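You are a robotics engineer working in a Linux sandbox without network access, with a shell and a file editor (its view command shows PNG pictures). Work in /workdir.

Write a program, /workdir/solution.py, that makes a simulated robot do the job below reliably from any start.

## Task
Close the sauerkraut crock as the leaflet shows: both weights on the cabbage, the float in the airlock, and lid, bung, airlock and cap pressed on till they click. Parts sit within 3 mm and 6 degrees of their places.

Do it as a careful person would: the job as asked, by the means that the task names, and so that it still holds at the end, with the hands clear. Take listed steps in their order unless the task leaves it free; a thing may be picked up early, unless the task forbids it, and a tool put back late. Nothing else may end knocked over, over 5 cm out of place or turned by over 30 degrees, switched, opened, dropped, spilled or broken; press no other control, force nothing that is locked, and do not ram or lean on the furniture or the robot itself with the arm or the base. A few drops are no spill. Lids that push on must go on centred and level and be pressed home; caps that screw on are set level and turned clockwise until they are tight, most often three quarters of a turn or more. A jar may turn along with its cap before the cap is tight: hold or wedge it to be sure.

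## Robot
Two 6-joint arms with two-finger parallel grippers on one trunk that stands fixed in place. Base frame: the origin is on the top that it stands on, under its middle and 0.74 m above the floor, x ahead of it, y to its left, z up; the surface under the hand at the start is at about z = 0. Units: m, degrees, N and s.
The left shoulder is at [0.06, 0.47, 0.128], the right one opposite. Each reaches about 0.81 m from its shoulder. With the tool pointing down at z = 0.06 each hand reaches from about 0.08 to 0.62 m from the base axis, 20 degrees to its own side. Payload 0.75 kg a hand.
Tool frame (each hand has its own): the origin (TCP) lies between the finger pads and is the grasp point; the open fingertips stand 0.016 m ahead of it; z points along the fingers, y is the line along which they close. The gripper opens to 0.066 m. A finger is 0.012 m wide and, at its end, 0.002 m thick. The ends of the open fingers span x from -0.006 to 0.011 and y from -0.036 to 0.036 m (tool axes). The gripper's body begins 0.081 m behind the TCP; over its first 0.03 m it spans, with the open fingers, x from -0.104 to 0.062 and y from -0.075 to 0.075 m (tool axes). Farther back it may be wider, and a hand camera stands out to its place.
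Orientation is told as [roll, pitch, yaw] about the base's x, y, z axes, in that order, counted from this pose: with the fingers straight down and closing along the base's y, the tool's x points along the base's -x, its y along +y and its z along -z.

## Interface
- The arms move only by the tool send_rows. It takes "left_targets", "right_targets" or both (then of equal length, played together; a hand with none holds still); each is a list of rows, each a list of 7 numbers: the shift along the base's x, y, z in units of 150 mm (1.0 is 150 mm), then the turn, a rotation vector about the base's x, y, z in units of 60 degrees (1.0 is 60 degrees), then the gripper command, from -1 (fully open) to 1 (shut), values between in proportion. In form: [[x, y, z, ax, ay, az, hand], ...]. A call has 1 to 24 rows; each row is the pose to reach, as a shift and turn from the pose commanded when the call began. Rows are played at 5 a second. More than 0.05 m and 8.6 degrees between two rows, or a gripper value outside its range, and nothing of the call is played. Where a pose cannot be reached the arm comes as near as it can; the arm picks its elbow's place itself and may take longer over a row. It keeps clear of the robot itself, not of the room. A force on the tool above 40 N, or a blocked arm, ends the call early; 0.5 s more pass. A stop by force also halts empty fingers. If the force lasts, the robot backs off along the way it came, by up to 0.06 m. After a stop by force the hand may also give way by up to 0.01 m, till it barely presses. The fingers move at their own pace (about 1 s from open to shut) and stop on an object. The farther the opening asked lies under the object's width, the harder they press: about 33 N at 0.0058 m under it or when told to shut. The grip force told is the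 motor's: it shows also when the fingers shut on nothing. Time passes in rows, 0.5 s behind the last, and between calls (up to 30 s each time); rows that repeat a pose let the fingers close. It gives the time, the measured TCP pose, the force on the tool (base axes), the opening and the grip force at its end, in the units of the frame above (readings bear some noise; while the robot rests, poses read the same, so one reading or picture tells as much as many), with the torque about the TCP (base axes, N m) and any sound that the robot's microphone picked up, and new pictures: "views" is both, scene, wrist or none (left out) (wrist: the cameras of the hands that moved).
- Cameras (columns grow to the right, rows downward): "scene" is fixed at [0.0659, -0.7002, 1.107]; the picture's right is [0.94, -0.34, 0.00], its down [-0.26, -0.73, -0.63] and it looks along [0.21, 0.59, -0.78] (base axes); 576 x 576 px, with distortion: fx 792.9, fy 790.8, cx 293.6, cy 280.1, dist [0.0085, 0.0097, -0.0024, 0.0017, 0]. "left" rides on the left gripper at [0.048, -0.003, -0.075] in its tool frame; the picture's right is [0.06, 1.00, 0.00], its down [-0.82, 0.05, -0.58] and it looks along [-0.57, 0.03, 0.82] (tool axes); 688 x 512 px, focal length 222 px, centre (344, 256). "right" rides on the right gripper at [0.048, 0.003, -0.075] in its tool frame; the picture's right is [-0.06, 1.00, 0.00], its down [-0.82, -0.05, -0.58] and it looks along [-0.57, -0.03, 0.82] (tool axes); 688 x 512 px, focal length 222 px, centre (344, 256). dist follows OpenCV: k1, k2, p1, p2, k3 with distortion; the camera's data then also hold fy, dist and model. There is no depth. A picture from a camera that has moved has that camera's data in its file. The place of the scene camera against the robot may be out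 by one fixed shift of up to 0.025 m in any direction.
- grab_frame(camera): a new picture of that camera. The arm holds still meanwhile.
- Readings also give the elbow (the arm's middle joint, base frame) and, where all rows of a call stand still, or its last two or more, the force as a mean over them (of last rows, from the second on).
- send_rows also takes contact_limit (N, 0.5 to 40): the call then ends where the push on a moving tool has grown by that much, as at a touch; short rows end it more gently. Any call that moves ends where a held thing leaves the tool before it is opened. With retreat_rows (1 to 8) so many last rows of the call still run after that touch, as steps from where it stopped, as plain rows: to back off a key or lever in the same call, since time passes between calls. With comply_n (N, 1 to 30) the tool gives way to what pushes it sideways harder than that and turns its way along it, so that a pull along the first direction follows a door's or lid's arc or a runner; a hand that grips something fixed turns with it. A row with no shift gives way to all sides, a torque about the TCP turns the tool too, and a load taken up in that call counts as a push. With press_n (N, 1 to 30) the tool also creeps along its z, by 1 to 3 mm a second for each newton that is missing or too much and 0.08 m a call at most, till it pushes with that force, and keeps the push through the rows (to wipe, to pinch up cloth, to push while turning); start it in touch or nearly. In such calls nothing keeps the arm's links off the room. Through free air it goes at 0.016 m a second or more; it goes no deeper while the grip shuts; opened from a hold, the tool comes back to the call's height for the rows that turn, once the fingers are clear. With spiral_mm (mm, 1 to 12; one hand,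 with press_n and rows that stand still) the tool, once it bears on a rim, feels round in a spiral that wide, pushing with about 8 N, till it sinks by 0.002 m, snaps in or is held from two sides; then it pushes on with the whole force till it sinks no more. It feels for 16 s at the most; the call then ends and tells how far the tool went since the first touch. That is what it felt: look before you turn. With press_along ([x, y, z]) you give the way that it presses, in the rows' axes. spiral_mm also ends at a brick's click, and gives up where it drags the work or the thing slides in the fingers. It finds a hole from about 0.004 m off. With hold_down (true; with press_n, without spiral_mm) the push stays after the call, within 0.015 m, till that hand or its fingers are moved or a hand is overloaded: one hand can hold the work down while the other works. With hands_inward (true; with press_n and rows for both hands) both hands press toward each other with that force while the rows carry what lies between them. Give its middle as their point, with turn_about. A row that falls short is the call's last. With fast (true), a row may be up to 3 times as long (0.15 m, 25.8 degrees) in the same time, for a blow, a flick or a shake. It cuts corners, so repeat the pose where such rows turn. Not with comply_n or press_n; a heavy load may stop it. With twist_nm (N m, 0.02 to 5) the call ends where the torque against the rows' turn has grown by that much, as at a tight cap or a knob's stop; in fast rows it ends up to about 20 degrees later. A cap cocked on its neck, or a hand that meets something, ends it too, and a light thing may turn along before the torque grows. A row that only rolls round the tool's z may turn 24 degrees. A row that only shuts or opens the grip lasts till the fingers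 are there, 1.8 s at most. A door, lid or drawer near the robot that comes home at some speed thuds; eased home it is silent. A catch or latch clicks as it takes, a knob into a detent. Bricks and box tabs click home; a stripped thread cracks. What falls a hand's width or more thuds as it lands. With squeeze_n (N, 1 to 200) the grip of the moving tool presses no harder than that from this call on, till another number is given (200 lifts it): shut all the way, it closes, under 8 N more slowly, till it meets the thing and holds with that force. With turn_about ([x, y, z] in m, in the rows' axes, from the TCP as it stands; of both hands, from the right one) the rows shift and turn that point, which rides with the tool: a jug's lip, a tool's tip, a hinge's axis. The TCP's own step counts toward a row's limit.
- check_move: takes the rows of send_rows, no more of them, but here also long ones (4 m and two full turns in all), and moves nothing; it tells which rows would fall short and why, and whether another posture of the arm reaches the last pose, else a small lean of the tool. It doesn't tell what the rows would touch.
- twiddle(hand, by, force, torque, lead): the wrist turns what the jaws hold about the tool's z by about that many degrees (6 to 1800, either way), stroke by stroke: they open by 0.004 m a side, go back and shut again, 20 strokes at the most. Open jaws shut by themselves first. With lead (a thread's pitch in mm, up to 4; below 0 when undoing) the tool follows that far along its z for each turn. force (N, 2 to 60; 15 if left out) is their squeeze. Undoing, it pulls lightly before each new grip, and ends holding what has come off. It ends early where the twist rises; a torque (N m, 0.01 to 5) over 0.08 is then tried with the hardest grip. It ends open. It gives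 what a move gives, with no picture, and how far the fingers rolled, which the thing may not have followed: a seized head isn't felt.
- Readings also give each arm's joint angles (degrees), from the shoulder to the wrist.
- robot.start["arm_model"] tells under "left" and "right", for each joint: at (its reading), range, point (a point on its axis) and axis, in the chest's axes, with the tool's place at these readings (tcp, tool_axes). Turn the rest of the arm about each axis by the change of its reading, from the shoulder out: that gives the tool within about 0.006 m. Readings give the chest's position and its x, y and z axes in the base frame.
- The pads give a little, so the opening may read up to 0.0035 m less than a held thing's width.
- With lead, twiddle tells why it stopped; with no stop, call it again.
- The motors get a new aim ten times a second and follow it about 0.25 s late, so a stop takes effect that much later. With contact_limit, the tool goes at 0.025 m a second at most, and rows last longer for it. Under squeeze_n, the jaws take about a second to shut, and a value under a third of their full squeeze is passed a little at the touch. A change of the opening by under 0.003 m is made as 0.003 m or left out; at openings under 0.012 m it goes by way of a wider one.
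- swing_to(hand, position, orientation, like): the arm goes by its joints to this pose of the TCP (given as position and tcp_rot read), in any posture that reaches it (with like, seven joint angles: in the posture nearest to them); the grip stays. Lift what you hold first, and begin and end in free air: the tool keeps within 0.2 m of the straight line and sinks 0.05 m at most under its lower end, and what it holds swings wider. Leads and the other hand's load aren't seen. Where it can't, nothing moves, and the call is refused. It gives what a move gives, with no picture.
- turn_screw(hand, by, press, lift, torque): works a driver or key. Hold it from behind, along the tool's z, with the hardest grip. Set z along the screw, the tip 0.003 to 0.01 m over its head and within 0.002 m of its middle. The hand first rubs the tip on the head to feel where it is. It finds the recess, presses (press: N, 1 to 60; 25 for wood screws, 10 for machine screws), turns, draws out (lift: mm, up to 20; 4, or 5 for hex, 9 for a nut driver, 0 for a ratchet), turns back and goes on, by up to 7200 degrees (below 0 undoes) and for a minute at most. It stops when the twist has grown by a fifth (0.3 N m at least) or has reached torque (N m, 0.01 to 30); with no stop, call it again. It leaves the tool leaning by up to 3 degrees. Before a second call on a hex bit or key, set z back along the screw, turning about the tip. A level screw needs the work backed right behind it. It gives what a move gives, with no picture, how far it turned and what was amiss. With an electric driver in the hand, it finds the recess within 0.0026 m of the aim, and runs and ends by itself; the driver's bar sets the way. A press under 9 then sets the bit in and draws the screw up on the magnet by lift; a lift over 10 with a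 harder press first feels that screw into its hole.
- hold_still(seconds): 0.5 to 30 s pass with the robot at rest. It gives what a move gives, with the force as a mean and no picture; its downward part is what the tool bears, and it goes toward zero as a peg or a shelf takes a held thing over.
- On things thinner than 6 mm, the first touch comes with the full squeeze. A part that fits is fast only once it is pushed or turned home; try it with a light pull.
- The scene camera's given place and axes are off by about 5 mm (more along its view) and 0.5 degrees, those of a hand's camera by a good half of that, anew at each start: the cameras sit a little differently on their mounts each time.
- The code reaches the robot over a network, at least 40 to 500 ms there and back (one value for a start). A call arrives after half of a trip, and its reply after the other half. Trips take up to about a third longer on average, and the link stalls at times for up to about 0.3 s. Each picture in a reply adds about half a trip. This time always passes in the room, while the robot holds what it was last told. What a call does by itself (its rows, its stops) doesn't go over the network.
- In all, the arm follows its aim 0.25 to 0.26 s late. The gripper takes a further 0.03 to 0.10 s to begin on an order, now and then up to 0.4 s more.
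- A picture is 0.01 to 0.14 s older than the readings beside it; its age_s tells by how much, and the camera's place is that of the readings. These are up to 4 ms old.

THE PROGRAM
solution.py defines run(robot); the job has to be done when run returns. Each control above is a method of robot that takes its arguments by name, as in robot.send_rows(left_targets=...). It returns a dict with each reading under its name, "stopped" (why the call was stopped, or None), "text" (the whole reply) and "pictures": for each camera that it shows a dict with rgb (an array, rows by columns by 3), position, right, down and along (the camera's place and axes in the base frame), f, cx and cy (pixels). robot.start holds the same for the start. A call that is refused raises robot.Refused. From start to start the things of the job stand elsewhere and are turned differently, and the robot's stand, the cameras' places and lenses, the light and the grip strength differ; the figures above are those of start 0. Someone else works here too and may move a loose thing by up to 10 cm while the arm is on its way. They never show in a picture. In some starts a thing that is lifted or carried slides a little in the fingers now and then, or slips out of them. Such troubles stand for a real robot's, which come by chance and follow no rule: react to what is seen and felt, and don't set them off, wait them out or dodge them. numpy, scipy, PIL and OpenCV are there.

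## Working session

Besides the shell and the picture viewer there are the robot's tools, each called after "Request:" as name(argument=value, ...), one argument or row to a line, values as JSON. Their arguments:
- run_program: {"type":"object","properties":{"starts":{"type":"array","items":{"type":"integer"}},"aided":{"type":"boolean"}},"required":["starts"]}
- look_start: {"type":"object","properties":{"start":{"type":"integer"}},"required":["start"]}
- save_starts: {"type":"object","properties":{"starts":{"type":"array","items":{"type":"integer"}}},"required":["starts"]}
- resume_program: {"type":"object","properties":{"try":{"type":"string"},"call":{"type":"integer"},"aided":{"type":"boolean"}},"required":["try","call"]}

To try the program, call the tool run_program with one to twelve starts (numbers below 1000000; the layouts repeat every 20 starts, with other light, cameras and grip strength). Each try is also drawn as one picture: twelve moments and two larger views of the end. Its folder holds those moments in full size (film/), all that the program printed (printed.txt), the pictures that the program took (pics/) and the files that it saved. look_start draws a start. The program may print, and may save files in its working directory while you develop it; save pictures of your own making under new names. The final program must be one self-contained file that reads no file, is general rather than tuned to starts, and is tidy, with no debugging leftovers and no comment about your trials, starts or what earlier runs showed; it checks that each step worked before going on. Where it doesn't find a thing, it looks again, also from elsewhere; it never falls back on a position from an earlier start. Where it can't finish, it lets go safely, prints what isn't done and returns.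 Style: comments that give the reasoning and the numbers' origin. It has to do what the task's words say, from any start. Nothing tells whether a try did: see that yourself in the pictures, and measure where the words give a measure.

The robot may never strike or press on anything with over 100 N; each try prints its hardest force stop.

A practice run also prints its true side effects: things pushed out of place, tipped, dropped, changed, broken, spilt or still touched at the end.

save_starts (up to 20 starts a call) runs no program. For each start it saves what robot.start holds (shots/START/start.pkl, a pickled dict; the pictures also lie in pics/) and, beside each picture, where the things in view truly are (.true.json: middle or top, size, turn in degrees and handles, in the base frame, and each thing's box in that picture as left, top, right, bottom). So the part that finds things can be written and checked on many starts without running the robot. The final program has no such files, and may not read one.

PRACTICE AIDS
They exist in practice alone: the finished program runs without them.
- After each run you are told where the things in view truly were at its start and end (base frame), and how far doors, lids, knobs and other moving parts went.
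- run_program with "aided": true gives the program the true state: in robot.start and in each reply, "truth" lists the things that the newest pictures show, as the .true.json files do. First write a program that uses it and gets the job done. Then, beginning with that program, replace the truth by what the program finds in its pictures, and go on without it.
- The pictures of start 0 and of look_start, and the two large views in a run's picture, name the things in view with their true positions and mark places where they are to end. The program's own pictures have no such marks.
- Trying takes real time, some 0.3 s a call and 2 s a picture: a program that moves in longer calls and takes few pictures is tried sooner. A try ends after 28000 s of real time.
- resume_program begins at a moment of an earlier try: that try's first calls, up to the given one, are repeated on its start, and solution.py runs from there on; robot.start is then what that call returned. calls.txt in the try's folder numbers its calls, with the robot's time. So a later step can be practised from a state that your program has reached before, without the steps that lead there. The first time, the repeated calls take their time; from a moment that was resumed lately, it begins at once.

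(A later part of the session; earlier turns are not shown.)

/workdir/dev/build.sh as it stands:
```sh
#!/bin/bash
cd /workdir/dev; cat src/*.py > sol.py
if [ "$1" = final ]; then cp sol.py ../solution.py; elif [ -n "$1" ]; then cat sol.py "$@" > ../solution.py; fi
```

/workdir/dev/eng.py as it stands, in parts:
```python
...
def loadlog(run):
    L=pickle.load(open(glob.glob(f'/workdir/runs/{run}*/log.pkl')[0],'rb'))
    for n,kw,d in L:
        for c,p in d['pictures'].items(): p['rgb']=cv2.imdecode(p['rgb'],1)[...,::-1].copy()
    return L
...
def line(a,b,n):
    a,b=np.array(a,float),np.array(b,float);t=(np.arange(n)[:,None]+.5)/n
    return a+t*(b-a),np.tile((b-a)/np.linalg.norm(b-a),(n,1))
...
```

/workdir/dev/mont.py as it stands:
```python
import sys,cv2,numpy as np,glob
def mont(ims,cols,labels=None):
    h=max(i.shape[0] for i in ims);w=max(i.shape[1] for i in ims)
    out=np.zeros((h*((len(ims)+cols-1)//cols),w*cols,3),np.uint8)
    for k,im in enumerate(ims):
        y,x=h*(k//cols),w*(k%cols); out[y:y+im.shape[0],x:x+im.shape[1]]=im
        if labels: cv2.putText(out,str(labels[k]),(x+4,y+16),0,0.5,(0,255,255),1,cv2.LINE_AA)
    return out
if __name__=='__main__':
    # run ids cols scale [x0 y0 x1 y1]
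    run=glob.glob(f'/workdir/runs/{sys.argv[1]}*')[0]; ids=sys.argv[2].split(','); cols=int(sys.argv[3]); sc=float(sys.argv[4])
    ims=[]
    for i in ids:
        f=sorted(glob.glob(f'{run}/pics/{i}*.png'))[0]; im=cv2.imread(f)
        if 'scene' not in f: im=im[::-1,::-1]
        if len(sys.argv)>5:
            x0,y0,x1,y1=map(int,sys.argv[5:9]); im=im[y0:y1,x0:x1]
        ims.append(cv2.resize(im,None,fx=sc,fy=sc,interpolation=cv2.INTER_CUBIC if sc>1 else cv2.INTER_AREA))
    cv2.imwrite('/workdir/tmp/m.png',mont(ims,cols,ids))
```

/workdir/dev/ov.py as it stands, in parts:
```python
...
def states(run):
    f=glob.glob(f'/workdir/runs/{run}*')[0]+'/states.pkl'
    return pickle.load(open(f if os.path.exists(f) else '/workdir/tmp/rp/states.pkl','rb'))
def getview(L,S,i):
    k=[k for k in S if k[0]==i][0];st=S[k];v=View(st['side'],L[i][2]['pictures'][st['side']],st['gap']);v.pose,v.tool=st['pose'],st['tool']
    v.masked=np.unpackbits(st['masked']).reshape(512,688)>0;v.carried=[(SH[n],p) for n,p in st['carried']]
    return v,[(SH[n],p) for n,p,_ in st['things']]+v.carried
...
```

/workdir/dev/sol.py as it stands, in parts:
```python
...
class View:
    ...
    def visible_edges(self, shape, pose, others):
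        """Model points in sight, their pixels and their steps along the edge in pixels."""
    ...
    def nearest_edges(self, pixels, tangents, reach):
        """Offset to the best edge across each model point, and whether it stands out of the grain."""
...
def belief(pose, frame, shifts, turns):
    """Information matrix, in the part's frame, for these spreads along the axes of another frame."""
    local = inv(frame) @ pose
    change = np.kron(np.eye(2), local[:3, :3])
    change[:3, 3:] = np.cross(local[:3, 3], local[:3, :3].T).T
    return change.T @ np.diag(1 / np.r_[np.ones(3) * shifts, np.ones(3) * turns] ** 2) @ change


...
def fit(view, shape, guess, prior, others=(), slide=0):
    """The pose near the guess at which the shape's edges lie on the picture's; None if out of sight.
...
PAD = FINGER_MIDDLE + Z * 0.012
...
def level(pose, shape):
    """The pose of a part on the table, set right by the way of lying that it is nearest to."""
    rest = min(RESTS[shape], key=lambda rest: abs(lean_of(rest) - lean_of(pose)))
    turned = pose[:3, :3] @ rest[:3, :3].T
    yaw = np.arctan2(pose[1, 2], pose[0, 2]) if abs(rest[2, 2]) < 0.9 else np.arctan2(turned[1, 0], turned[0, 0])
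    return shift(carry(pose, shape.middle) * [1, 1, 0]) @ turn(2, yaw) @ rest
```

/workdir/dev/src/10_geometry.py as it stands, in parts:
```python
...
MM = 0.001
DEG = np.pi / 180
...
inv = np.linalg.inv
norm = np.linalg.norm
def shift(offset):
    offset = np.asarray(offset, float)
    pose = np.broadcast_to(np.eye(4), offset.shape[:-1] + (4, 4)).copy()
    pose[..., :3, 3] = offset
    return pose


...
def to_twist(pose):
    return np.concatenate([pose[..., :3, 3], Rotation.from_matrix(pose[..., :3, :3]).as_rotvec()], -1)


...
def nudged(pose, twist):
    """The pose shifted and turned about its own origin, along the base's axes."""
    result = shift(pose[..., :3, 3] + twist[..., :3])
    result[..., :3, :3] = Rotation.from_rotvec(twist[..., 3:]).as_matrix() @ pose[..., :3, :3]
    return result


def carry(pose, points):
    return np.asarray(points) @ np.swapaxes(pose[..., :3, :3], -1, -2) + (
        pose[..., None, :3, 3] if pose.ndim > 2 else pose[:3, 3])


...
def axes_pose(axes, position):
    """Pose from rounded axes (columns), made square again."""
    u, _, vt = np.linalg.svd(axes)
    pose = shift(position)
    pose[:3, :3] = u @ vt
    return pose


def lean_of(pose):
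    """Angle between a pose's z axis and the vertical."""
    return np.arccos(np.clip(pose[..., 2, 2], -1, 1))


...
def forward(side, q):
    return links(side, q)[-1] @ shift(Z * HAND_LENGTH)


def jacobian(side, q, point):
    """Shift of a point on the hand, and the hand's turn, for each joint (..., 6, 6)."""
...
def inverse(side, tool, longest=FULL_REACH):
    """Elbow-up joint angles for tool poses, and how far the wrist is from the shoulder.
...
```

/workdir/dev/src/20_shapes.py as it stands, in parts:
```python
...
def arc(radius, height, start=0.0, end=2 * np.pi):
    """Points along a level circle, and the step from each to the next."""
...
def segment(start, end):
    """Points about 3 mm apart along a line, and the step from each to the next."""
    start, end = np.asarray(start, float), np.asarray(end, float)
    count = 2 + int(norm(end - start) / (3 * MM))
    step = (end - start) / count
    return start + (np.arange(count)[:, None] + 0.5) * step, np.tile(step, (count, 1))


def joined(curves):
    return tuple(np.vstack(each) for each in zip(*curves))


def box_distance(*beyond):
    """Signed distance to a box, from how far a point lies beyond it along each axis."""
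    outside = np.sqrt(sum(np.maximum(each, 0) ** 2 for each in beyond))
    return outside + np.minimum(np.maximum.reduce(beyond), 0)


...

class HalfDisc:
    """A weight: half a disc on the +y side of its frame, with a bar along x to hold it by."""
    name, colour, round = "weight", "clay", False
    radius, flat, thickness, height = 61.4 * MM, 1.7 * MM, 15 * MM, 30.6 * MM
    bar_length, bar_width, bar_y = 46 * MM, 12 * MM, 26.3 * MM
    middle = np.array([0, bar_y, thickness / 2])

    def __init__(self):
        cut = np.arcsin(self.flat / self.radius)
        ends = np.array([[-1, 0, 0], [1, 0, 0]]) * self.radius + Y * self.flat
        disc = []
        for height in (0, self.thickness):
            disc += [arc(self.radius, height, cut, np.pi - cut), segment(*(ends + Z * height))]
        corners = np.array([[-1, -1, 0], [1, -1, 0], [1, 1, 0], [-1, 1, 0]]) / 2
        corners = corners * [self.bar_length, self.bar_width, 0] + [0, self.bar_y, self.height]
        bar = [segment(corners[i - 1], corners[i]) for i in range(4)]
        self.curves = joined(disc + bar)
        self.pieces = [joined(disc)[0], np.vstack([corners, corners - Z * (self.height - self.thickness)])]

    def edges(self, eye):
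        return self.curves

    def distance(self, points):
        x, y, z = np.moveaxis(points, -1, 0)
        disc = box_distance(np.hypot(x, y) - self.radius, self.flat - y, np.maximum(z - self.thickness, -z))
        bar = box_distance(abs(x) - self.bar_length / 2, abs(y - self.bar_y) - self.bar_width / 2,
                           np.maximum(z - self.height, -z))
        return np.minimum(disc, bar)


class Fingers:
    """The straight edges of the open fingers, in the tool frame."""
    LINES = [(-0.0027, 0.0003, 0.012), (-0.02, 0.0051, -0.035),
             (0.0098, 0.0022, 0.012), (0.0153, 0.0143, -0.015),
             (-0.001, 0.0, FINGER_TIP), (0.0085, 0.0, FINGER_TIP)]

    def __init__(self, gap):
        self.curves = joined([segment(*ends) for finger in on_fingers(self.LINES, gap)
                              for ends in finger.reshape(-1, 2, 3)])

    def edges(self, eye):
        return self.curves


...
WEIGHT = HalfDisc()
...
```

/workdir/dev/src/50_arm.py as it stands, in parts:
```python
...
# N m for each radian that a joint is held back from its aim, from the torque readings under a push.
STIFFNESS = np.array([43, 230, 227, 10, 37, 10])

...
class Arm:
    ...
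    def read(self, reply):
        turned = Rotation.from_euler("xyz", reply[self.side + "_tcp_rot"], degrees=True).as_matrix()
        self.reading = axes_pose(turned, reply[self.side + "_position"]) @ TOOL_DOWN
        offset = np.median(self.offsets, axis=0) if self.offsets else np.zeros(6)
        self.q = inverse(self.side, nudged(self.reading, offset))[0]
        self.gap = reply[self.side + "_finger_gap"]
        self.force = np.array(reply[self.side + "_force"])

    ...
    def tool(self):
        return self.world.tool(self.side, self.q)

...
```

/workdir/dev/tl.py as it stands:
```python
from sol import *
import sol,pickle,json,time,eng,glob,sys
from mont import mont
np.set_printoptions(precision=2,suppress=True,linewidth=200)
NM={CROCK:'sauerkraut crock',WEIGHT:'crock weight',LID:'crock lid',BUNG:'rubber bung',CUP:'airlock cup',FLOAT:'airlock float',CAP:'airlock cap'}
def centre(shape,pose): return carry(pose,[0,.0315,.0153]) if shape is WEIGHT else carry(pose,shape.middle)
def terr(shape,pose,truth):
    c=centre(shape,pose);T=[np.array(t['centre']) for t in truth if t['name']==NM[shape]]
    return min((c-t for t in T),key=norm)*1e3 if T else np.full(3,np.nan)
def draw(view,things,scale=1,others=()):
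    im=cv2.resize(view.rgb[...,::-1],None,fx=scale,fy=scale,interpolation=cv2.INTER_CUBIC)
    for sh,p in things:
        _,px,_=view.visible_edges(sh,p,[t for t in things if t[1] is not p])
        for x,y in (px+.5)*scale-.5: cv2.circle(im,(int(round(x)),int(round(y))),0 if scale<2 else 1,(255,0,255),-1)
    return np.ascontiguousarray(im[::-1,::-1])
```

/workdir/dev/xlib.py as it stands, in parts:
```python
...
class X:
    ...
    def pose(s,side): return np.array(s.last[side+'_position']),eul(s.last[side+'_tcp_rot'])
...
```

Request:
run_program(
  starts=[4],
  aided=true,
)

```text
start 4: the program ran to its end; ended at 364 s after 217 calls; force stops 1, the hardest at 40 N; side effects: kraut lid is still touched; kraut airlock is still touched; picture: runs/012_start4/film.png
truly, at the start (base frame, m): sauerkraut crock middle [0.33, 0.027, 0.068], turned 93.0 degrees; crock weight middle [0.255, 0.352, 0.016], turned -55.0 degrees; crock weight middle [0.343, 0.228, 0.016], turned -10.0 degrees; airlock float middle [0.476, 0.177, 0.018], turned 129.0 degrees; crock lid middle [0.236, -0.205, 0.018], turned -124.0 degrees; rubber bung middle [0.174, -0.002, 0.013], turned 107.0 degrees; airlock cup middle [0.434, -0.35, 0.019], turned -71.0 degrees; airlock cap middle [0.481, 0.024, 0.008], turned 81.0 degrees; leaflet middle [0.635, 0.276, 0.133], turned -91.0 degrees; mason jar middle [0.65, -0.34, 0.063], turned -99.0 degrees
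truly, at the end (base frame, m): sauerkraut crock middle [0.33, 0.027, 0.068], turned 93.0 degrees; crock weight middle [0.34, -0.003, 0.114], turned -160.0 degrees; crock weight middle [0.319, 0.056, 0.114], turned 20.0 degrees; crock lid middle [0.33, 0.027, 0.145], turned -122.0 degrees; rubber bung middle [0.33, 0.027, 0.162], turned 108.0 degrees; airlock cup middle [0.317, -0.002, 0.205], turned -112.0 degrees; airlock cap middle [0.481, 0.024, 0.008], turned 81.0 degrees; leaflet middle [0.635, 0.276, 0.133], turned -91.0 degrees
 0.9 11.7] [ 1.2 -0.1  2. ] [ 0.1 -0.5  0.5] ang [-0.7  0.8 -0.1] F[4.1 8.1 1.6]
[202] t346 look r True gap 35.7 | bung err[ 0.3 -3.2  0.4] tilt 0.4/0 | held airlock err[ -0.5  -4.1 -21.8] tilt 1.5/178 sup 0.66 slid [ 0.5 -0.5 -0.1]mm [-0.   0.4 -0. ]deg
   lower 8.6 from [ 0.6 -0.6 27.3] via [ 0.9 -0.4 24.4] [ 0.4 -0.7 18.7] [-0.3 -0.5 15.2] [-1.  -0.4 11.2] [ 0.5 -0.1  8.6] ang [ 0.4  0.5 -0. ] F[0.5 0.1 1.6]
[208] t353 look r True gap 35.7 | bung err[ 0.3 -3.2  0.4] tilt 0.4/0 | held airlock err[ -0.4  -3.2 -21.9] tilt 1.2/179 sup 0.72 slid [-0.4  0.4 -0. ]mm [ 0.5  0.2 -0. ]deg
     press [-2.  -2.9 -7.4]mm [-1.5  0.2  0.5]deg F[-1.5  0.3  4.2] gap 35.7
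     press [-2.2 -2.8 -7.7]mm [-1.4 -0.5  0.7]deg F[ 1.3  0.7 14.1] gap 35.7
     press [-2.5 -3.6 -8.1]mm [-1.6 -0.4  0.9]deg F[ 1.5  1.5 18.8] gap 35.7
     press [-2.5 -3.6 -8.2]mm [-1.6 -0.6  1. ]deg F[ 2.9  2.4 22.6] gap 35.7
     press [-2.8 -3.8 -8.4]mm [-1.7 -0.6  1.1]deg F[ 3.6  4.4 26.9] gap 35.7
     press [ -4.3  -6.5 -12.1]mm [-2.8 -0.   1.5]deg F[ 2.2  4.3 29.9] gap 35.7
     press [ -7.7 -15.6 -33.6]mm [-6.1  1.1  1.9]deg F[-0.3  0.5 30. ] gap 34.7
  [216] send_rows: stopped in row 3 (right hand): the force on the tool passed its limit at 40 N (the readings are from after the stop); the commanded pose is now the measured one ['stops so far: 1, the hardest at 40 N', 'stopped in row 3 (right hand): the force on the tool passed its limit at 40 N (the readings are from after the stop); the commanded pose is now the measured one']
     press [-10.4 -20.7 -50.5]mm [-8.1  2.   2.2]deg F[-2.2 -4.8  3.2] gap 26.2
Traceback (most recent call last):
  File "solution.py", line 1421, in run
    if step.shape not in(FLOAT,WEIGHT): arm.press(PAD,.03);job.look(arm,sup)
                                                           ~~~~~~~~^^^^^^^^^
  File "solution.py", line 1341, in look
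    before=arm.in_hand;r=_look(self,arm,*wanted);R=self.robot;s=f'[{len(R.log)-1}] t{R.last["time_s"]:.0f} look {arm.side[0]} {r} gap {arm.gap*1e3:.1f}'
                         ~~~~~^^^^^^^^^^^^^^^^^^
  File "solution.py", line 1241, in look
    self.refit_load(arm, view)
    ~~~~~~~~~~~~~~~^^^^^^^^^^^
  File "solution.py", line 1348, in refit
    self._sup=0;r=_refit(self,arm,view);self._sup=r.support;return r
                  ~~~~~~^^^^^^^^^^^^^^^
  File "solution.py", line 1230, in refit_load
    raise Setback(f"the {shape.name} doesn't show in the fingers")
<run_path>.Setback: the airlock doesn't show in the fingers
```

```bash
cd /workdir/dev; awk '/== lid/{n++} n>=1' ../runs/012*/printed.txt | grep -v glide | cut -c1-240 | head -90
```

```text
== lid right 0.9631390501578098 19.999999999999993
[102] t201 look r True gap 66.0 | lid err[-1.6 -1.8  0.1] tilt 0.1/0
[104] t204 look r True gap 66.0 | lid err[-1.6 -1.8  0.1] tilt 0.1/0
   lower -0.1 from [-1.9 -2.  25.1] via [ 0.3 -1.3 24.4] [ 0.2  0.1 16.1] [-1.   0.1  7.6] [-0.6  0.3 -0.1] ang [0.5 0.2 0.1] F[-0.4  0.5  3.3]
[110] t211 look r True gap 45.3 | held lid err[-1.9 -2.6 -0.1] tilt 0.2/0 sup 0.90 slid [-0.4  0.1 -0.2]mm [ 0.  -0.1  0. ]deg
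[112] t214 look r True gap 45.3 | held lid err[-1.4 -2.7  0. ] tilt 0.2/0 sup 0.90 slid [ 0.1  0.1 -0. ]mm [ 0.2 -0.2 -0. ]deg
[115] t222 look r True gap 45.3 | crock err[ 0.4 -2.6 -0.1] tilt 0.1/0 | held lid err[-0.3 -4.6  0.3] tilt 0.9/1 sup 0.92 slid [-0.1 -0.  -0. ]mm [-0.1  0.1  0. ]deg
[117] t226 look r False gap 45.3 | crock err[ 0.4 -2.6 -0.1] tilt 0.1/0 | held lid err[ 0.3 -3.5  0.2] tilt 1.6/2 sup 0.91 slid [ 0.  0. -0.]mm [ 0.  -0.1 -0. ]deg
   lower 0.2 from [-2.3  2.7 13.9] via [-1.8 -0.7 12.8] [-1.1  0.   7.5] [ 0.1 -0.6  1.5] [ 0.5 -0.1  0.2] ang [-1.5 -0.4  0.2] F[ 4.7  7.7 -1.4]
[122] t231 look r False gap 45.3 | crock err[ 0.4 -2.6 -0.1] tilt 0.1/0 | held lid err[-0.1 -3.3  0.8] tilt 1.7/2 sup 0.93 slid [ 0.  0. -0.]mm [-0.  0.  0.]deg
   lower 2.2 from [ 0.6 -0.1 14.4] via [-0.8  1.1 12. ] [-0.4 -0.6  3.2] [-0.6 -0.5  3.3] [0.1 0.3 2.5] [0.  0.3 2.2] ang [-0.7 -0.7 -0.2] F[4.8 9.8 3.2]
[128] t238 look r False gap 45.3 | crock err[ 0.4 -2.6 -0.1] tilt 0.1/0 | held lid err[ 0.1 -3.1  0.6] tilt 0.9/1 sup 0.91 slid [-0.  0.  0.]mm [ 0.1 -0.1 -0. ]deg
     press [-0.3 -0.9 -1.3]mm [-0.1  0.3  0.1]deg F[2.6 5.4 4.4] gap 45.3
     press [-0.2 -1.3 -1.5]mm [0.1 0.3 0.1]deg F[3.3 6.1 6.6] gap 45.3
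     press [-0.2 -1.4 -1.4]mm [0.1 0.3 0.2]deg F[ 5.4 10.4 12.3] gap 45.3
     press [-0.2 -1.6 -1.6]mm [-0.   0.3  0.3]deg F[ 3.7  6.9 14. ] gap 45.3
     press [-0.8 -2.  -2.8]mm [-0.1  0.5  0.3]deg F[ 6.  9. 16.] gap 45.3
  [134] send_rows: None ['heard: snap']
     press [-0.5 -1.8 -3.6]mm [-0.1  0.6  0.2]deg F[11.2 17.9 21.6] gap 45.3
     press [-0.1 -1.9 -3.7]mm [0.1 0.4 0.1]deg F[ 1.4  2.5 -1.8] gap 45.3
[136] t248 look r False gap 45.3 | crock err[ 0.4 -2.6 -0.1] tilt 0.1/0 | held lid err[ 0.1 -3.1  0.7] tilt 0.1/0 sup 0.93 slid [0.6 1.  1.5]mm [ 0.6  0.2 -0. ]deg
[139] t252 look r False gap 56.4 | crock err[ 0.4 -2.6 -0.1] tilt 0.1/0 | lid err[ 0.2 -3.2  0.6] tilt 0.2/0
   rel [ -0.2  -0.6 127.2]mm [ 0.1 -0.1  9.8]deg
== bung right 2.5954063302278008 19.999999999999993
[142] t257 look r True gap 60.5 | bung err[-0.3 -1.2  0. ] tilt 0.1/0
[144] t259 look r True gap 60.5 | bung err[-0.2 -1.2  0. ] tilt 0.2/0
   lower -0.1 from [-3.2 -5.6 19.6] via [-0.8 -4.  14.7] [-0.5 -0.8 15.6] [ 0.3  3.1 10.7] [0.7 2.  9.7] [-0.2  0.2 -0.1] ang [-0.2  0.1  0.1] F[-0.3 -1.4  2.5]
[151] t267 look r True gap 28.8 | held bung err[ 0.7 -2.   0.5] tilt 1.6/0 sup 0.47 slid [ 0.5 -0.8  0.6]mm [ 0.4 -1.4  6. ]deg
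[153] t270 look r True gap 28.8 | held bung err[ 0.6 -1.7 -0.1] tilt 0.4/1 sup 0.49 slid [ 0.3  0.7 -0.8]mm [ 0.3  0.4 -7.9]deg
[155] t274 look r True gap 28.8 | lid err[ 0.4 -3.1  0.3] tilt 0.1/0 | held bung err[ 0.7 -2.6  0.2] tilt 0.8/1 sup 0.61 slid [ 0.3  0.3 -0.2]mm [-0.  -0.3 -8.1]deg
   lower -0.4 from [ 3.4  5.6 31.9] via [ 0.7  1.2 26. ] [ 0.4 -0.2 16. ] [1.2 0.5 9.3] [ 0.5 -0.2  3.6] [-0.2 -0.4 -0.4] ang [-1.2  1.1  0.1] F[3.8 8.5 1.4]
[161] t282 look r True gap 34.7 | lid err[ 0.3 -3.1  0.4] tilt 0.1/0 | held bung err[ 0.1 -3.1  0.4] tilt 4.0/3 sup 0.77 slid [-0.7 -0.9  0.4]mm [-1.6  1.7  0. ]deg
   lower 1.5 from [-0.8 -1.8 19.1] via [-0.3 -0.8 14.9] [-0.2  0.4 10. ] [-0.1  0.1  3.4] [-0.5  0.2  1.4] [-0.3 -0.1  1.5] [-0.3  0.3  1.5] [-0.6 -0.1  1.5] [-0.1  0.   1.4] [-0.3  0.   1.5] ang [ 0.4 -0.4  0.2] F[3.9 8.7 4.5]
[171] t294 look r True gap 34.7 | lid err[ 0.3 -3.1  0.3] tilt 0.1/0 | held bung err[-0.2 -3.6 -0.3] tilt 0.8/1 sup 0.71 slid [-0.1 -0.   0.1]mm [ 0.4 -0.   0. ]deg
     press [-0.1  0.2 -0.1]mm [ 0.  -0.3  0.2]deg F[5.2 9.7 8.3] gap 34.7
     press [-0.1  0.2 -0.2]mm [ 0.  -0.6  0.3]deg F[ 5.2 10.2 10.2] gap 34.7
     press [-0.2  0.1 -0.4]mm [ 0.  -0.6  0.3]deg F[ 3.4  7.2 10.3] gap 34.7
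  [175] send_rows: None ['heard: snap']
     press [-0.1  0.2 -1.4]mm [-0.1 -0.6  0.3]deg F[ 9.  13.7 16. ] gap 35.0
     press [ 0.2  0.4 -1.6]mm [ 0.  -0.7  0.3]deg F[ 1.  -0.1 -4.7] gap 34.7
[177] t302 look r True gap 34.7 | lid err[ 0.3 -3.1  0.3] tilt 0.1/0 | held bung err[ 0.1 -3.5  0.6] tilt 0.5/0 sup 0.73 slid [-0.4 -0.3  0.5]mm [-1.1  1.1 -0. ]deg
[180] t306 look r True gap 45.8 | lid err[ 0.3 -3.2  0.3] tilt 0.1/0 | bung err[ 0.2 -3.2  0.5] tilt 0.8/0
   rel [-0.1 -0.2 22.2]mm [-0.8 -0.  10.5]deg
== airlock right 3.0583690299987887 52.500000000000014
[184] t317 look r True gap 59.8 | airlock err[-9.5 17.2 -0.8] tilt 89.7/90
[186] t319 look r True gap 59.8 | airlock err[-9.5 17.2 -0.7] tilt 89.7/90
   lower 0.5 from [-2.   1.2 25. ] via [-0.1  0.1 15.1] [-0.2  0.1  4.7] [ 0.6 -0.1  0.5] ang [-0.4 -0.3 -0.2] F[1.4 0.3 2.3]
[191] t325 look r True gap 35.9 | held airlock err[-9.9 16.9  0. ] tilt 89.1/90 sup 0.71 slid [-0.4 -0.8 -0. ]mm [-0.6 -0.5 -0. ]deg
[193] t327 look r True gap 35.9 | held airlock err[-9.9 16.9  1. ] tilt 90.4/90 sup 0.73 slid [-1.3  0.1 -0.3]mm [ 0.2  1.3 -7.7]deg
[197] t340 look r True gap 35.7 | bung err[ 0.3 -3.2  0.5] tilt 0.4/0 | held airlock err[ -1.1  -4.6 -21.6] tilt 1.0/178 sup 0.70 slid [1.3 0.6 0.2]mm [-0.2 -1.2 -7.4]deg
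   lower 0.5 from [ 1.5  2.8 20.4] via [ 1.4  1.9 18.1] [-1.4  0.9 11.7] [ 1.2 -0.1  2. ] [ 0.1 -0.5  0.5] ang [-0.7  0.8 -0.1] F[4.1 8.1 1.6]
[202] t346 look r True gap 35.7 | bung err[ 0.3 -3.2  0.4] tilt 0.4/0 | held airlock err[ -0.5  -4.1 -21.8] tilt 1.5/178 sup 0.66 slid [ 0.5 -0.5 -0.1]mm [-0.   0.4 -0. ]deg
   lower 8.6 from [ 0.6 -0.6 27.3] via [ 0.9 -0.4 24.4] [ 0.4 -0.7 18.7] [-0.3 -0.5 15.2] [-1.  -0.4 11.2] [ 0.5 -0.1  8.6] ang [ 0.4  0.5 -0. ] F[0.5 0.1 1.6]
[208] t353 look r True gap 35.7 | bung err[ 0.3 -3.2  0.4] tilt 0.4/0 | held airlock err[ -0.4  -3.2 -21.9] tilt 1.2/179 sup 0.72 slid [-0.4  0.4 -0. ]mm [ 0.5  0.2 -0. ]deg
     press [-2.  -2.9 -7.4]mm [-1.5  0.2  0.5]deg F[-1.5  0.3  4.2] gap 35.7
     press [-2.2 -2.8 -7.7]mm [-1.4 -0.5  0.7]deg F[ 1.3  0.7 14.1] gap 35.7
     press [-2.5 -3.6 -8.1]mm [-1.6 -0.4  0.9]deg F[ 1.5  1.5 18.8] gap 35.7
     press [-2.5 -3.6 -8.2]mm [-1.6 -0.6  1. ]deg F[ 2.9  2.4 22.6] gap 35.7
     press [-2.8 -3.8 -8.4]mm [-1.7 -0.6  1.1]deg F[ 3.6  4.4 26.9] gap 35.7
     press [ -4.3  -6.5 -12.1]mm [-2.8 -0.   1.5]deg F[ 2.2  4.3 29.9] gap 35.7
     press [ -7.7 -15.6 -33.6]mm [-6.1  1.1  1.9]deg F[-0.3  0.5 30. ] gap 34.7
  [216] send_rows: stopped in row 3 (right hand): the force on the tool passed its limit at 40 N (the readings are from after the stop); the commanded pose is now the measured one ['stops so far: 1, the hardest at 40 N', 'stopped in row 3 (
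     press [-10.4 -20.7 -50.5]mm [-8.1  2.   2.2]deg F[-2.2 -4.8  3.2] gap 26.2
Traceback (most recent call last):
  File "solution.py", line 1421, in run
    if step.shape not in(FLOAT,WEIGHT): arm.press(PAD,.03);job.look(arm,sup)
                                                           ~~~~~~~~^^^^^^^^^
  File "solution.py", line 1341, in look
    before=arm.in_hand;r=_look(self,arm,*wanted);R=self.robot;s=f'[{len(R.log)-1}] t{R.last["time_s"]:.0f} look {arm.side[0]} {r} gap {arm.gap*1e3:.1f}'
                         ~~~~~^^^^^^^^^^^^^^^^^^
  File "solution.py", line 1241, in look
    self.refit_load(arm, view)
    ~~~~~~~~~~~~~~~^^^^^^^^^^^
  File "solution.py", line 1348, in refit
    self._sup=0;r=_refit(self,arm,view);self._sup=r.support;return r
                  ~~~~~~^^^^^^^^^^^^^^^
  File "solution.py", line 1230, in refit_load
    raise Setback(f"the {shape.name} doesn't show in the fingers")
<run_path>.Setback: the airlock doesn't show in the fingers
```

```bash
cd /workdir/dev; python3 ov.py 012 184,186r,191,197r,208r,144r,151r,161r,180r 3 1.6 200 150 490 420
```

```text
(no output)
```

View /workdir/tmp/m.png

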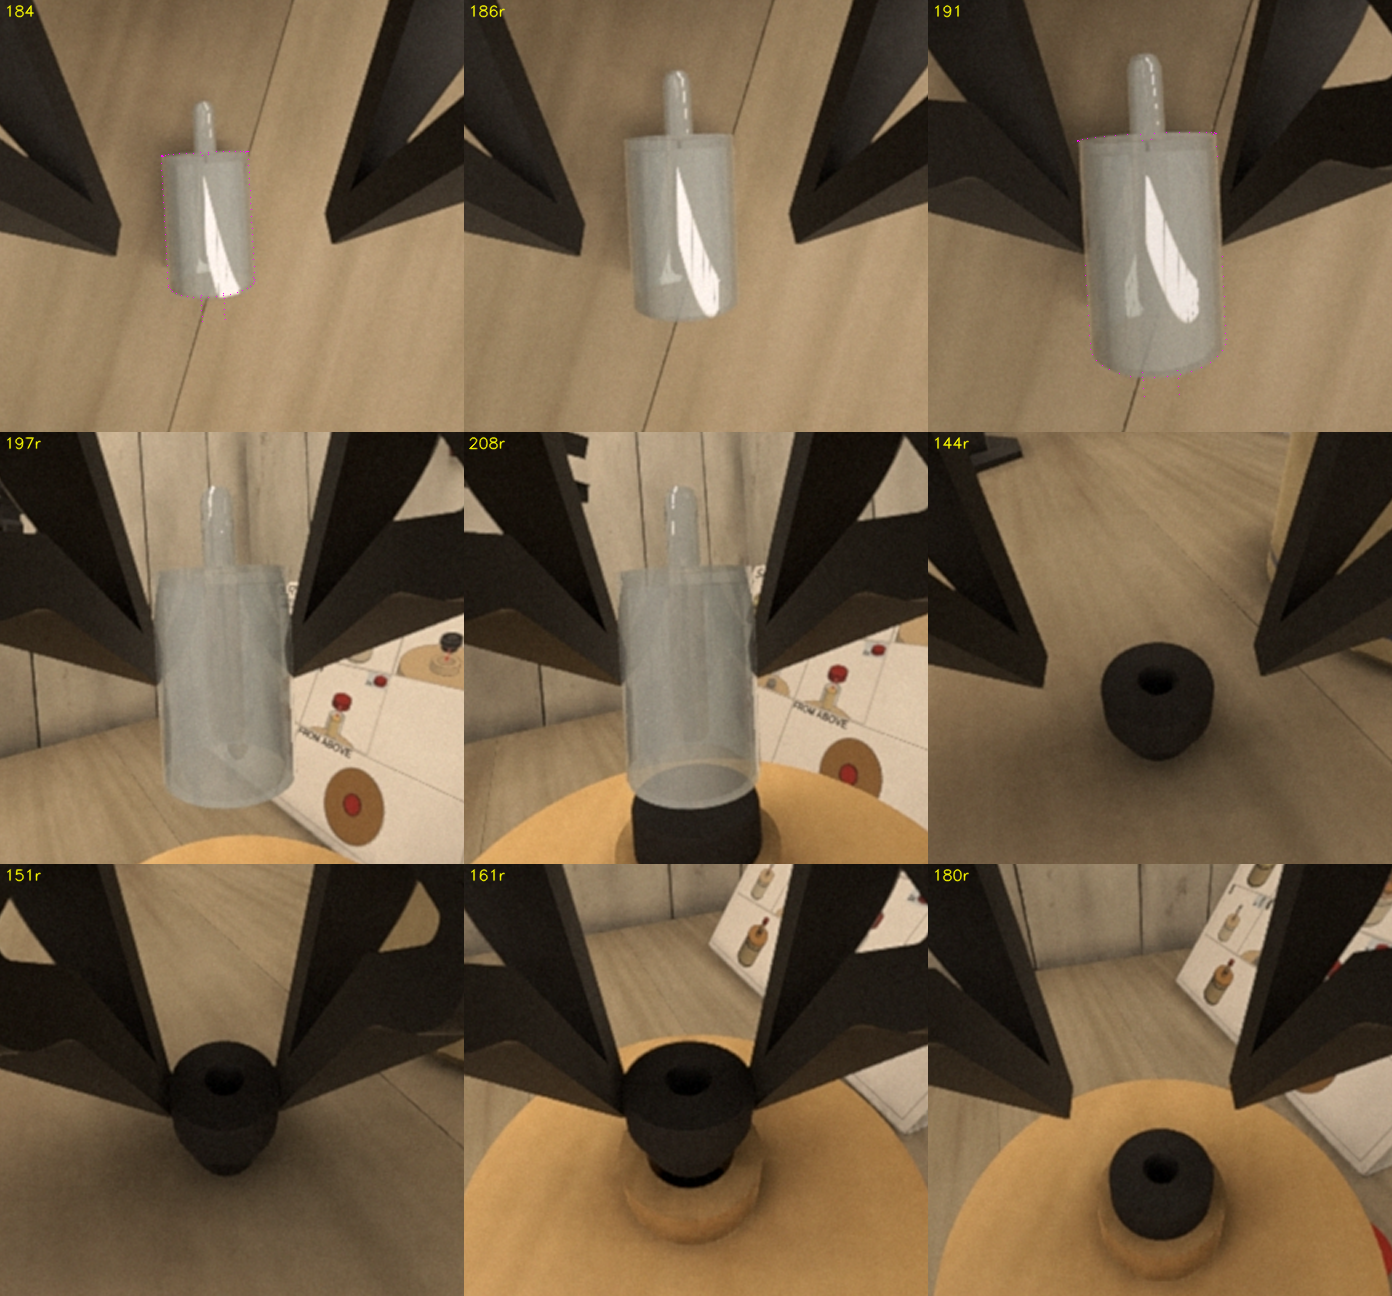

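```bash
cd /workdir/dev; cat > k8.py <<'E'
from tl import *
def rt(d,side): return axes_pose(eng.eul(d[side+'_tcp_rot']),d[side+'_position'])
L=eng.loadlog(sys.argv[1]);s=sys.argv[2]
for a,b in [map(int,x.split('-')) for x in sys.argv[3:]]:
    p0=rt(L[a-1][2] if L[a-1][0]=='send_rows' else L[a-2][2],s);d0=L[a-1][2] if L[a-1][0]=='send_rows' else L[a-2][2]
    q0=inverse(s,p0)[0];cmd=p0;J=jacobian(s,q0,p0[:3,3]);t0=J.T@np.r_[d0[s+'_force'],d0[s+'_torque']];print('q',q0/DEG,'t0',t0)
    for i in range(a,b+1):
        n,kw,d=L[i];r=np.array(kw[s+'_targets'][-1]);cmd=nudged(cmd,np.r_[r[:3]*.15,r[3:6]*np.pi/3])
        q=inverse(s,rt(d,s))[0];lag=inverse(s,cmd)[0]-q;J=jacobian(s,q,forward(s,q)[:3,3]);t=J.T@np.r_[d[s+'_force'],d[s+'_torque']]-t0
        print(i,'lag',lag/DEG,'dtau',t,'K',np.round(-t/lag),'W',np.r_[d[s+'_force'],d[s+'_torque']])
E
python3 k8.py 012 right 129-135 172-176 209-214
```

```text
q [62.28 28.83 62.07 -1.09 68.2  -0.08] t0 [ 0.11 -1.16 -3.09  0.25 -2.08  0.16]
129 lag [ 0.08  0.73  0.22 -0.07  0.54  0.18] dtau [-0.02 -1.22  0.16  0.09  0.5  -0.  ] K [ 17.  97. -43.  71. -53.   2.] W [ 2.6   5.4   4.4   0.27  0.21 -0.05]
130 lag [ 0.16  1.51  0.37 -0.07  1.15  0.32] dtau [-0.19 -2.49 -0.91 -0.11  0.11 -0.05] K [ 66.  94. 143. -84.  -5.   9.] W [ 3.3   6.1   6.6   0.26  0.06 -0.05]
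131 lag [0.18 2.08 0.79 0.02 1.52 0.46] dtau [-0.14 -5.33 -3.76 -0.24 -1.   -0.06] K [ 43. 147. 273. 680.  38.   8.] W [ 5.4  10.4  12.3   0.02  0.01 -0.1 ]
132 lag [0.16 2.56 1.27 0.24 1.8  0.51] dtau [-0.04 -6.66 -3.84 -0.22 -0.6  -0.21] K [ 15. 149. 174.  52.  19.  23.] W [ 3.7   6.9  14.    0.23 -0.03  0.08]
133 lag [0.19 3.07 1.54 0.19 2.16 0.54] dtau [-0.66 -7.77 -5.24 -0.49 -1.37 -0.21] K [195. 145. 195. 149.  36.  22.] W [ 6.    9.   16.    0.27 -0.15  0.05]
134 lag [0.24 3.53 2.15 0.24 2.43 0.53] dtau [ -0.83 -10.17  -8.95  -0.49  -3.31  -0.23] K [198. 165. 239. 119.  78.  25.] W [11.2  17.9  21.6  -0.03  0.1   0.1 ]
135 lag [ 0.22  0.31 -0.51 -0.48  0.1   0.3 ] dtau [-0.2   2.29  3.19  0.27  1.67  0.07] K [  50. -422.  361.   32. -992.  -14.] W [ 1.4   2.5  -1.8   0.25  0.47 -0.05]
q [ 60.67  27.63  61.53   3.6   68.78 -12.9 ] t0 [ 0.3  -1.89 -3.29  0.18 -1.99  0.07]
172 lag [-0.07  0.87  0.12 -0.09  0.87  0.16] dtau [-0.42 -2.09 -1.73  0.08 -0.59  0.1 ] K [-333.  138.  800.   49.   39.  -35.] W [ 5.2   9.7   8.3  -0.01  0.16 -0.12]
173 lag [-0.16  1.55  0.26 -0.08  1.59  0.18] dtau [-0.13 -3.14 -2.53  0.09 -0.81 -0.07] K [-46. 116. 552.  62.  29.  22.] W [ 5.2  10.2  10.2  -0.04  0.12  0.04]
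174 lag [-0.17  2.13  0.58 -0.31  2.06  0.19] dtau [-0.09 -3.78 -2.33  0.08 -0.56 -0.04] K [-32. 102. 228.  16.  16.  13.] W [ 3.4   7.2  10.3   0.29 -0.09 -0.02]
175 lag [-0.2   2.57  1.04 -0.44  2.46  0.23] dtau [-1.08 -6.12 -5.57 -0.02 -2.11 -0.03] K [-309.  137.  308.   -3.   49.    9.] W [ 9.   13.7  16.   -0.01  0.26  0.06]
176 lag [-0.17  0.25 -0.53  0.5   0.61  0.22] dtau [-0.73  4.56  4.96 -0.32  2.25 -0.12] K [ -248. -1064.   537.    36.  -211.    32.] W [ 1.   -0.1  -4.7   0.06  0.06  0.09]
q [ 59.6    9.13  94.34  13.6   23.19 -16.83] t0 [-0.24 -0.86 -0.79  0.04 -0.31  0.04]
209 lag [-0.01  0.57  0.12 -0.15  0.22  0.34] dtau [ 1.   -1.72 -1.2   0.14 -0.42 -0.04] K [5394.  173.  570.   54.  112.    7.] W [-1.5   0.3   4.2   0.17 -0.12 -0.05]
210 lag [-0.14  1.47  1.    0.24  0.95  0.05] dtau [-0.15 -6.88 -5.81  0.15 -2.05 -0.07] K [-61. 268. 333. -35. 123.  75.] W [ 1.3   0.7  14.1   0.03  0.    0.06]
211 lag [-0.05  2.14  1.67 -0.38  1.38  0.47] dtau [-0.1  -9.56 -8.23  0.34 -3.01  0.01] K [-107.  256.  283.   52.  124.   -1.] W [ 1.5   1.5  18.8   0.2  -0.02  0.  ]
212 lag [-0.09  2.69  2.18 -0.63  2.34  0.41] dtau [ -0.49 -11.54 -10.24   0.47  -3.8    0.08] K [-323.  246.  269.   42.   93.  -11.] W [ 2.9   2.4  22.6   0.28  0.08  0.05]
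213 lag [-0.08  3.24  2.68 -1.14  3.18  0.63] dtau [ -0.4  -14.   -12.84   0.52  -4.97   0.03] K [-304.  247.  274.   26.   89.   -3.] W [ 3.6   4.4  26.9   0.46 -0.14 -0.05]
214 lag [ 0.04  3.78  3.15 -1.69  2.91  1.01] dtau [  0.14 -15.68 -13.97   0.76  -5.25   0.13] K [-229.  238.  254.   26.  103.   -7.] W [ 2.2   4.3  29.9   0.49 -0.11 -0.16]
```

```bash
cd /workdir/dev; python3 - <<'E'
p='src/20_shapes.py';s=open(p).read()
a=s.index("class HalfDisc");b=s.index("class Fingers")
s=s[:a]+'''class HalfDisc:
    """A weight: half a disc on the +y side of its frame, with a bar along x to hold it by."""
    name, colour, round = "weight", "clay", False
    radius, flat, thickness, height, bevel = 61.8 * MM, 1.5 * MM, 15 * MM, 31 * MM, 2 * MM
    bar_length, bar_width, bar_y = 46 * MM, 12 * MM, 26.3 * MM
    middle = np.array([0, bar_y, thickness / 2])

    def __init__(self):
        cut = np.arcsin(self.flat / self.radius)
        ends = np.array([[-1, 0, 0], [1, 0, 0]]) * (self.radius - self.bevel) + Y * self.flat
        bottom, top = (joined([arc(self.radius, z, cut, np.pi - cut), segment(*(ends + Z * z))])
                       for z in (0, self.thickness))
        corners = np.array([[-1, -1, 0], [1, -1, 0], [1, 1, 0], [-1, 1, 0]]) / 2
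        corners = corners * [self.bar_length, self.bar_width, 0] + [0, self.bar_y, self.height]
        self.points, self.steps = joined([bottom, top] + [segment(corners[i - 1], corners[i]) for i in range(4)])
        # The two faces that meet at each edge point.
        self.walls = np.cross(self.steps, Z) / norm(self.steps, axis=1, keepdims=True)
        self.floors = np.where(self.points[:, 2:] > 0, Z, -Z)
        self.pieces = [np.vstack([bottom[0], top[0]]),
                       np.vstack([corners, corners - Z * (self.height - self.thickness)])]

    def edges(self, eye):
        """The edges are rounded, so they are sharp only as outlines: where just one of their faces shows."""
        wall, floor = (((eye - self.points) * faces).sum(1, keepdims=True) for faces in (self.walls, self.floors))
        outwards = (abs(floor) * self.walls + abs(wall) * self.floors) / np.hypot(wall, floor)
        outline = (wall * floor)[:, 0] < 0
        return (self.points + self.bevel * (outwards - self.walls - self.floors))[outline], self.steps[outline]

    def distance(self, points):
        x, y, z = np.moveaxis(points, -1, 0)
        disc = np.hypot(x, y) - self.radius, self.flat - y, np.maximum(z - self.thickness, -z)
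        bar = abs(x) - self.bar_length / 2, abs(y - self.bar_y) - self.bar_width / 2, np.maximum(z - self.height, -z)
        return np.minimum(*(box_distance(*(np.array(box) + self.bevel)) for box in (disc, bar))) - self.bevel


'''+s[b:]
open(p,'w').write(s)
p='src/50_arm.py';s=open(p).read()
s=s.replace("[43, 230, 227, 10, 37, 10]","[60, 230, 250, 22, 80, 12]")
open(p,'w').write(s)
E
./build.sh; cat > d1.py <<'E'
# dims refinement
from ov import *
def gather(runs,shape,maxd):
    out=[]
    for run in runs:
        L=eng.loadlog(run);S=states(run)
        for k in S:
            v,th=getview(L,S,k[0]) if k[0] else (None,[])
            for sh,p in th:
                if sh is shape and norm(carry(p,shape.middle)-v.pose[:3,3])<maxd:
                    v.shades=None;held=any(p is c[1] for c in v.carried)
                    out.append((run,k[0],v,p,[t for t in th if t[1] is not p],held))
        del L
    return out
def score(shape,data,verbose=False):
    tot=n=0
    for run,i,v,p,oth,held in data:
        prior=belief(p,v.tool@shift(PAD),np.array([1,.4,1])*MM,np.array([1,2,1])*DEG) if held else belief(p,shift(p[:3,3]),(2*MM,2*MM,.4*MM),(.3*DEG,.3*DEG,2*DEG))
        r=fit(v,shape,p,prior,oth)
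        if r is None: continue
        pts,px,st=v.visible_edges(shape,r.pose,oth);sp=norm(st,axis=1);off,found=v.nearest_edges(px,st/sp[:,None],2.5);w=np.minimum(sp/3,1)
        d=to_twist(inv(p)@r.pose)
        tot+=(w*found*np.exp(-.5*(off/.5)**2)).sum();n+=w.sum()
        if verbose: print(run,i,held,round(r.support,2),round(r.seen),'tilt',round(lean_of(r.pose)/DEG,1),'z',round(r.pose[2,3]*1e3,1),d[:3]*1e3)
    return tot/n
def descend(make,x,data,steps=(.6,.3,.15)):
    best=score(make(x),data)
    for st in steps:
        for k in x:
            for sg in(1,-1):
                moved=False
                while True:
                    y=dict(x);y[k]+=sg*st;sc=score(make(y),data)
                    if sc>best+1e-4: best,x,moved=sc,y,True
                    else: break
                if moved: break
        print(round(best,3),{k:round(v,2) for k,v in x.items()},flush=True)
    return x
if __name__=='__main__':
    data=gather(['009','011','012'],WEIGHT,.2);data=[d for d in data if d[3][2,3]<.005 or (d[5] and d[3][2,3]>.125)];print(len(data))
    def make(x): return type('H',(HalfDisc,),{k:v*MM for k,v in x.items()})()
    x=dict(bevel=2,radius=61.8,flat=1.5,thickness=15,height=31,bar_width=12,bar_y=26.3,bar_length=46)
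    x=descend(make,x,data);score(make(x),data,True)
E
time python3 d1.py
```

```text
40
0.671 {'bevel': 2.6, 'radius': 62.4, 'flat': 1.5, 'thickness': 15.6, 'height': 31, 'bar_width': 12.6, 'bar_y': 26.3, 'bar_length': 46}
0.676 {'bevel': 2.3, 'radius': 62.4, 'flat': 1.5, 'thickness': 15.3, 'height': 30.7, 'bar_width': 12.6, 'bar_y': 26.3, 'bar_length': 46}
0.677 {'bevel': 2.3, 'radius': 62.4, 'flat': 1.5, 'thickness': 15.15, 'height': 30.7, 'bar_width': 12.6, 'bar_y': 26.3, 'bar_length': 46}
009 35 False 0.82 105 tilt 0.4 z 0.2 [ 0.76 -0.17  0.29]
009 35 False 0.87 23 tilt 0.5 z -0.2 [-0.99  0.11  0.02]
009 37 False 0.87 103 tilt 0.9 z -0.2 [ 0.67 -0.26 -0.08]
009 37 False 0.69 16 tilt 0.3 z -0.3 [-1.01  0.08 -0.09]
009 43 True 0.91 68 tilt 0.6 z 0.5 [ 0.68 -0.22  0.24]
009 45 False 0.85 20 tilt 0.5 z -0.1 [-0.88 -0.27  0.04]
009 47 True 0.77 69 tilt 0.8 z 166.0 [ 0.93 -0.32  0.34]
009 57 True 0.86 70 tilt 0.8 z 139.7 [ 0.73 -0.33  0.35]
009 82 False 0.95 110 tilt 1.0 z -1.0 [-0.26 -0.4  -0.55]
009 84 False 0.8 103 tilt 0.9 z 0.5 [ 0.47 -0.39  0.98]
011 35 False 0.86 107 tilt 0.4 z 0.1 [ 0.39 -0.12  0.28]
011 35 False 0.86 22 tilt 0.5 z -0.3 [-1.2  -0.2   0.03]
011 37 False 0.86 104 tilt 0.8 z -0.2 [ 0.68 -0.05  0.08]
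011 37 False 0.75 16 tilt 0.4 z -0.4 [-1.13  0.2  -0.08]
011 42 True 0.88 68 tilt 0.4 z 0.6 [ 0.69 -0.22  0.41]
011 44 False 0.85 20 tilt 0.5 z -0.4 [-0.95 -0.07 -0.02]
011 46 True 0.63 70 tilt 0.6 z 165.6 [ 0.77 -0.29  0.3 ]
011 51 True 0.68 71 tilt 1.5 z 136.7 [ 0.55 -0.29 -0.05]
011 79 False 0.95 110 tilt 0.9 z -0.6 [-0.68 -0.36  0.03]
011 81 False 0.66 107 tilt 1.3 z 0.5 [-0.65 -0.4   0.21]
011 86 True 0.8 66 tilt 2.3 z 2.2 [-0.78 -0.41  0.47]
011 91 True 0.87 67 tilt 1.7 z 159.8 [-0.57 -0.26  0.05]
011 96 True 0.87 67 tilt 2.1 z 141.3 [-0.53 -0.39  0.21]
011 103 True 0.88 67 tilt 0.5 z 128.2 [-0.64 -0.33  0.42]
012 35 False 0.83 104 tilt 0.3 z 0.2 [ 0.69 -0.2   0.4 ]
012 35 False 0.78 23 tilt 0.5 z -0.1 [-1.02  0.08  0.06]
012 37 False 0.88 103 tilt 0.7 z 0.2 [ 0.74 -0.32  0.34]
012 37 False 0.88 16 tilt 0.4 z -0.2 [-0.99  0.09 -0.01]
012 43 True 0.9 68 tilt 0.5 z 0.8 [ 0.76 -0.29  0.44]
012 45 False 0.8 20 tilt 0.5 z -0.1 [-0.7  -0.25  0.03]
012 47 True 0.69 70 tilt 0.9 z 166.5 [ 1.02 -0.31 -0.17]
012 51 True 0.83 70 tilt 1.5 z 140.3 [ 0.73 -0.25  0.23]
012 68 False 0.91 110 tilt 1.0 z -0.6 [-0.33 -0.13 -0.23]
012 70 False 0.75 101 tilt 0.5 z 0.7 [ 0.55 -0.09  1.04]
012 75 True 0.82 67 tilt 1.8 z 2.3 [-0.03 -0.37  0.33]
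012 80 True 0.58 67 tilt 2.3 z 156.8 [-0.96  0.02 -0.44]
012 83 True 0.87 70 tilt 2.5 z 137.3 [-0.69 -0.41  0.49]
real	0m38.698s
user	0m38.247s
sys	0m0.524s
```

```bash
cd /workdir/dev; cat > d2.py <<'E'
from d1 import *
L=eng.loadlog('012');print([t for t in L[35][2]['truth'] if t['name']=='crock weight'][0]);print([ (t['name'],t['size']) for t in L[0][2]['truth']])
S=states('012')
H=type('H',(HalfDisc,),{k:v*MM for k,v in {'bevel': 2.3, 'radius': 62.4, 'flat': 1.5, 'thickness': 15.15, 'height': 30.7, 'bar_width': 12.6, 'bar_y': 26.3, 'bar_length': 46}.items()})()
ims=[]
for i in(37,70,75):
    v,th=getview(L,S,i);p=min([t[1] for t in th if t[0] is WEIGHT],key=lambda p:norm(p[:3,3]-v.pose[:3,3]));p=level(p,WEIGHT)
    p=fit(v,H,p,belief(p,p,(2*MM,2*MM,.1*MM),(.05*DEG,.05*DEG,2*DEG)),[]).pose
    pts,px,st=v.visible_edges(H,p,[]);t=st/norm(st,axis=1,keepdims=True);off,found=v.nearest_edges(px,t,3.5);nr=t[:,::-1]*[-1,1]
    im=cv2.resize(np.clip(v.image[...,::-1]*1.6,0,255).astype(np.uint8),None,fx=3,fy=3,interpolation=cv2.INTER_CUBIC)
    for a,n,o,f in zip((px+.5)*3-.5,nr,off,found):
        cv2.circle(im,a.round().astype(int),1,(255,0,255),-1)
        if f: cv2.line(im,a.round().astype(int),(a+n*o*3*5).round().astype(int),(0,255,255),1)
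    c=((px.min(0)+px.max(0))*1.5).astype(int);im=np.pad(im,((450,450),(450,450),(0,0)));ims.append(im[c[1]:c[1]+900,c[0]+150:c[0]+750][::-1,::-1])
cv2.imwrite('/workdir/tmp/m.png',np.hstack(ims))
E
python3 d2.py
```

```text
{'name': 'crock weight', 'centre': [0.255, 0.352, 0.016], 'size': [0.123, 0.06, 0.031], 'yaw': -55.0, 'tilt': 0, 'foot_top_z': [0.0, 0.031]}
[('sauerkraut crock', [0.156, 0.156, 0.135]), ('crock weight', [0.123, 0.06, 0.031]), ('crock weight', [0.123, 0.06, 0.031]), ('airlock float', [0.023, 0.023, 0.036]), ('crock lid', [0.156, 0.156, 0.036]), ('rubber bung', [0.036, 0.036, 0.026]), ('airlock cup', [0.037, 0.037, 0.077]), ('airlock cap', [0.044, 0.044, 0.016]), ('leaflet', [0.42, 0.193, 0.265]), ('mason jar', [0.08, 0.076, 0.125])]
```

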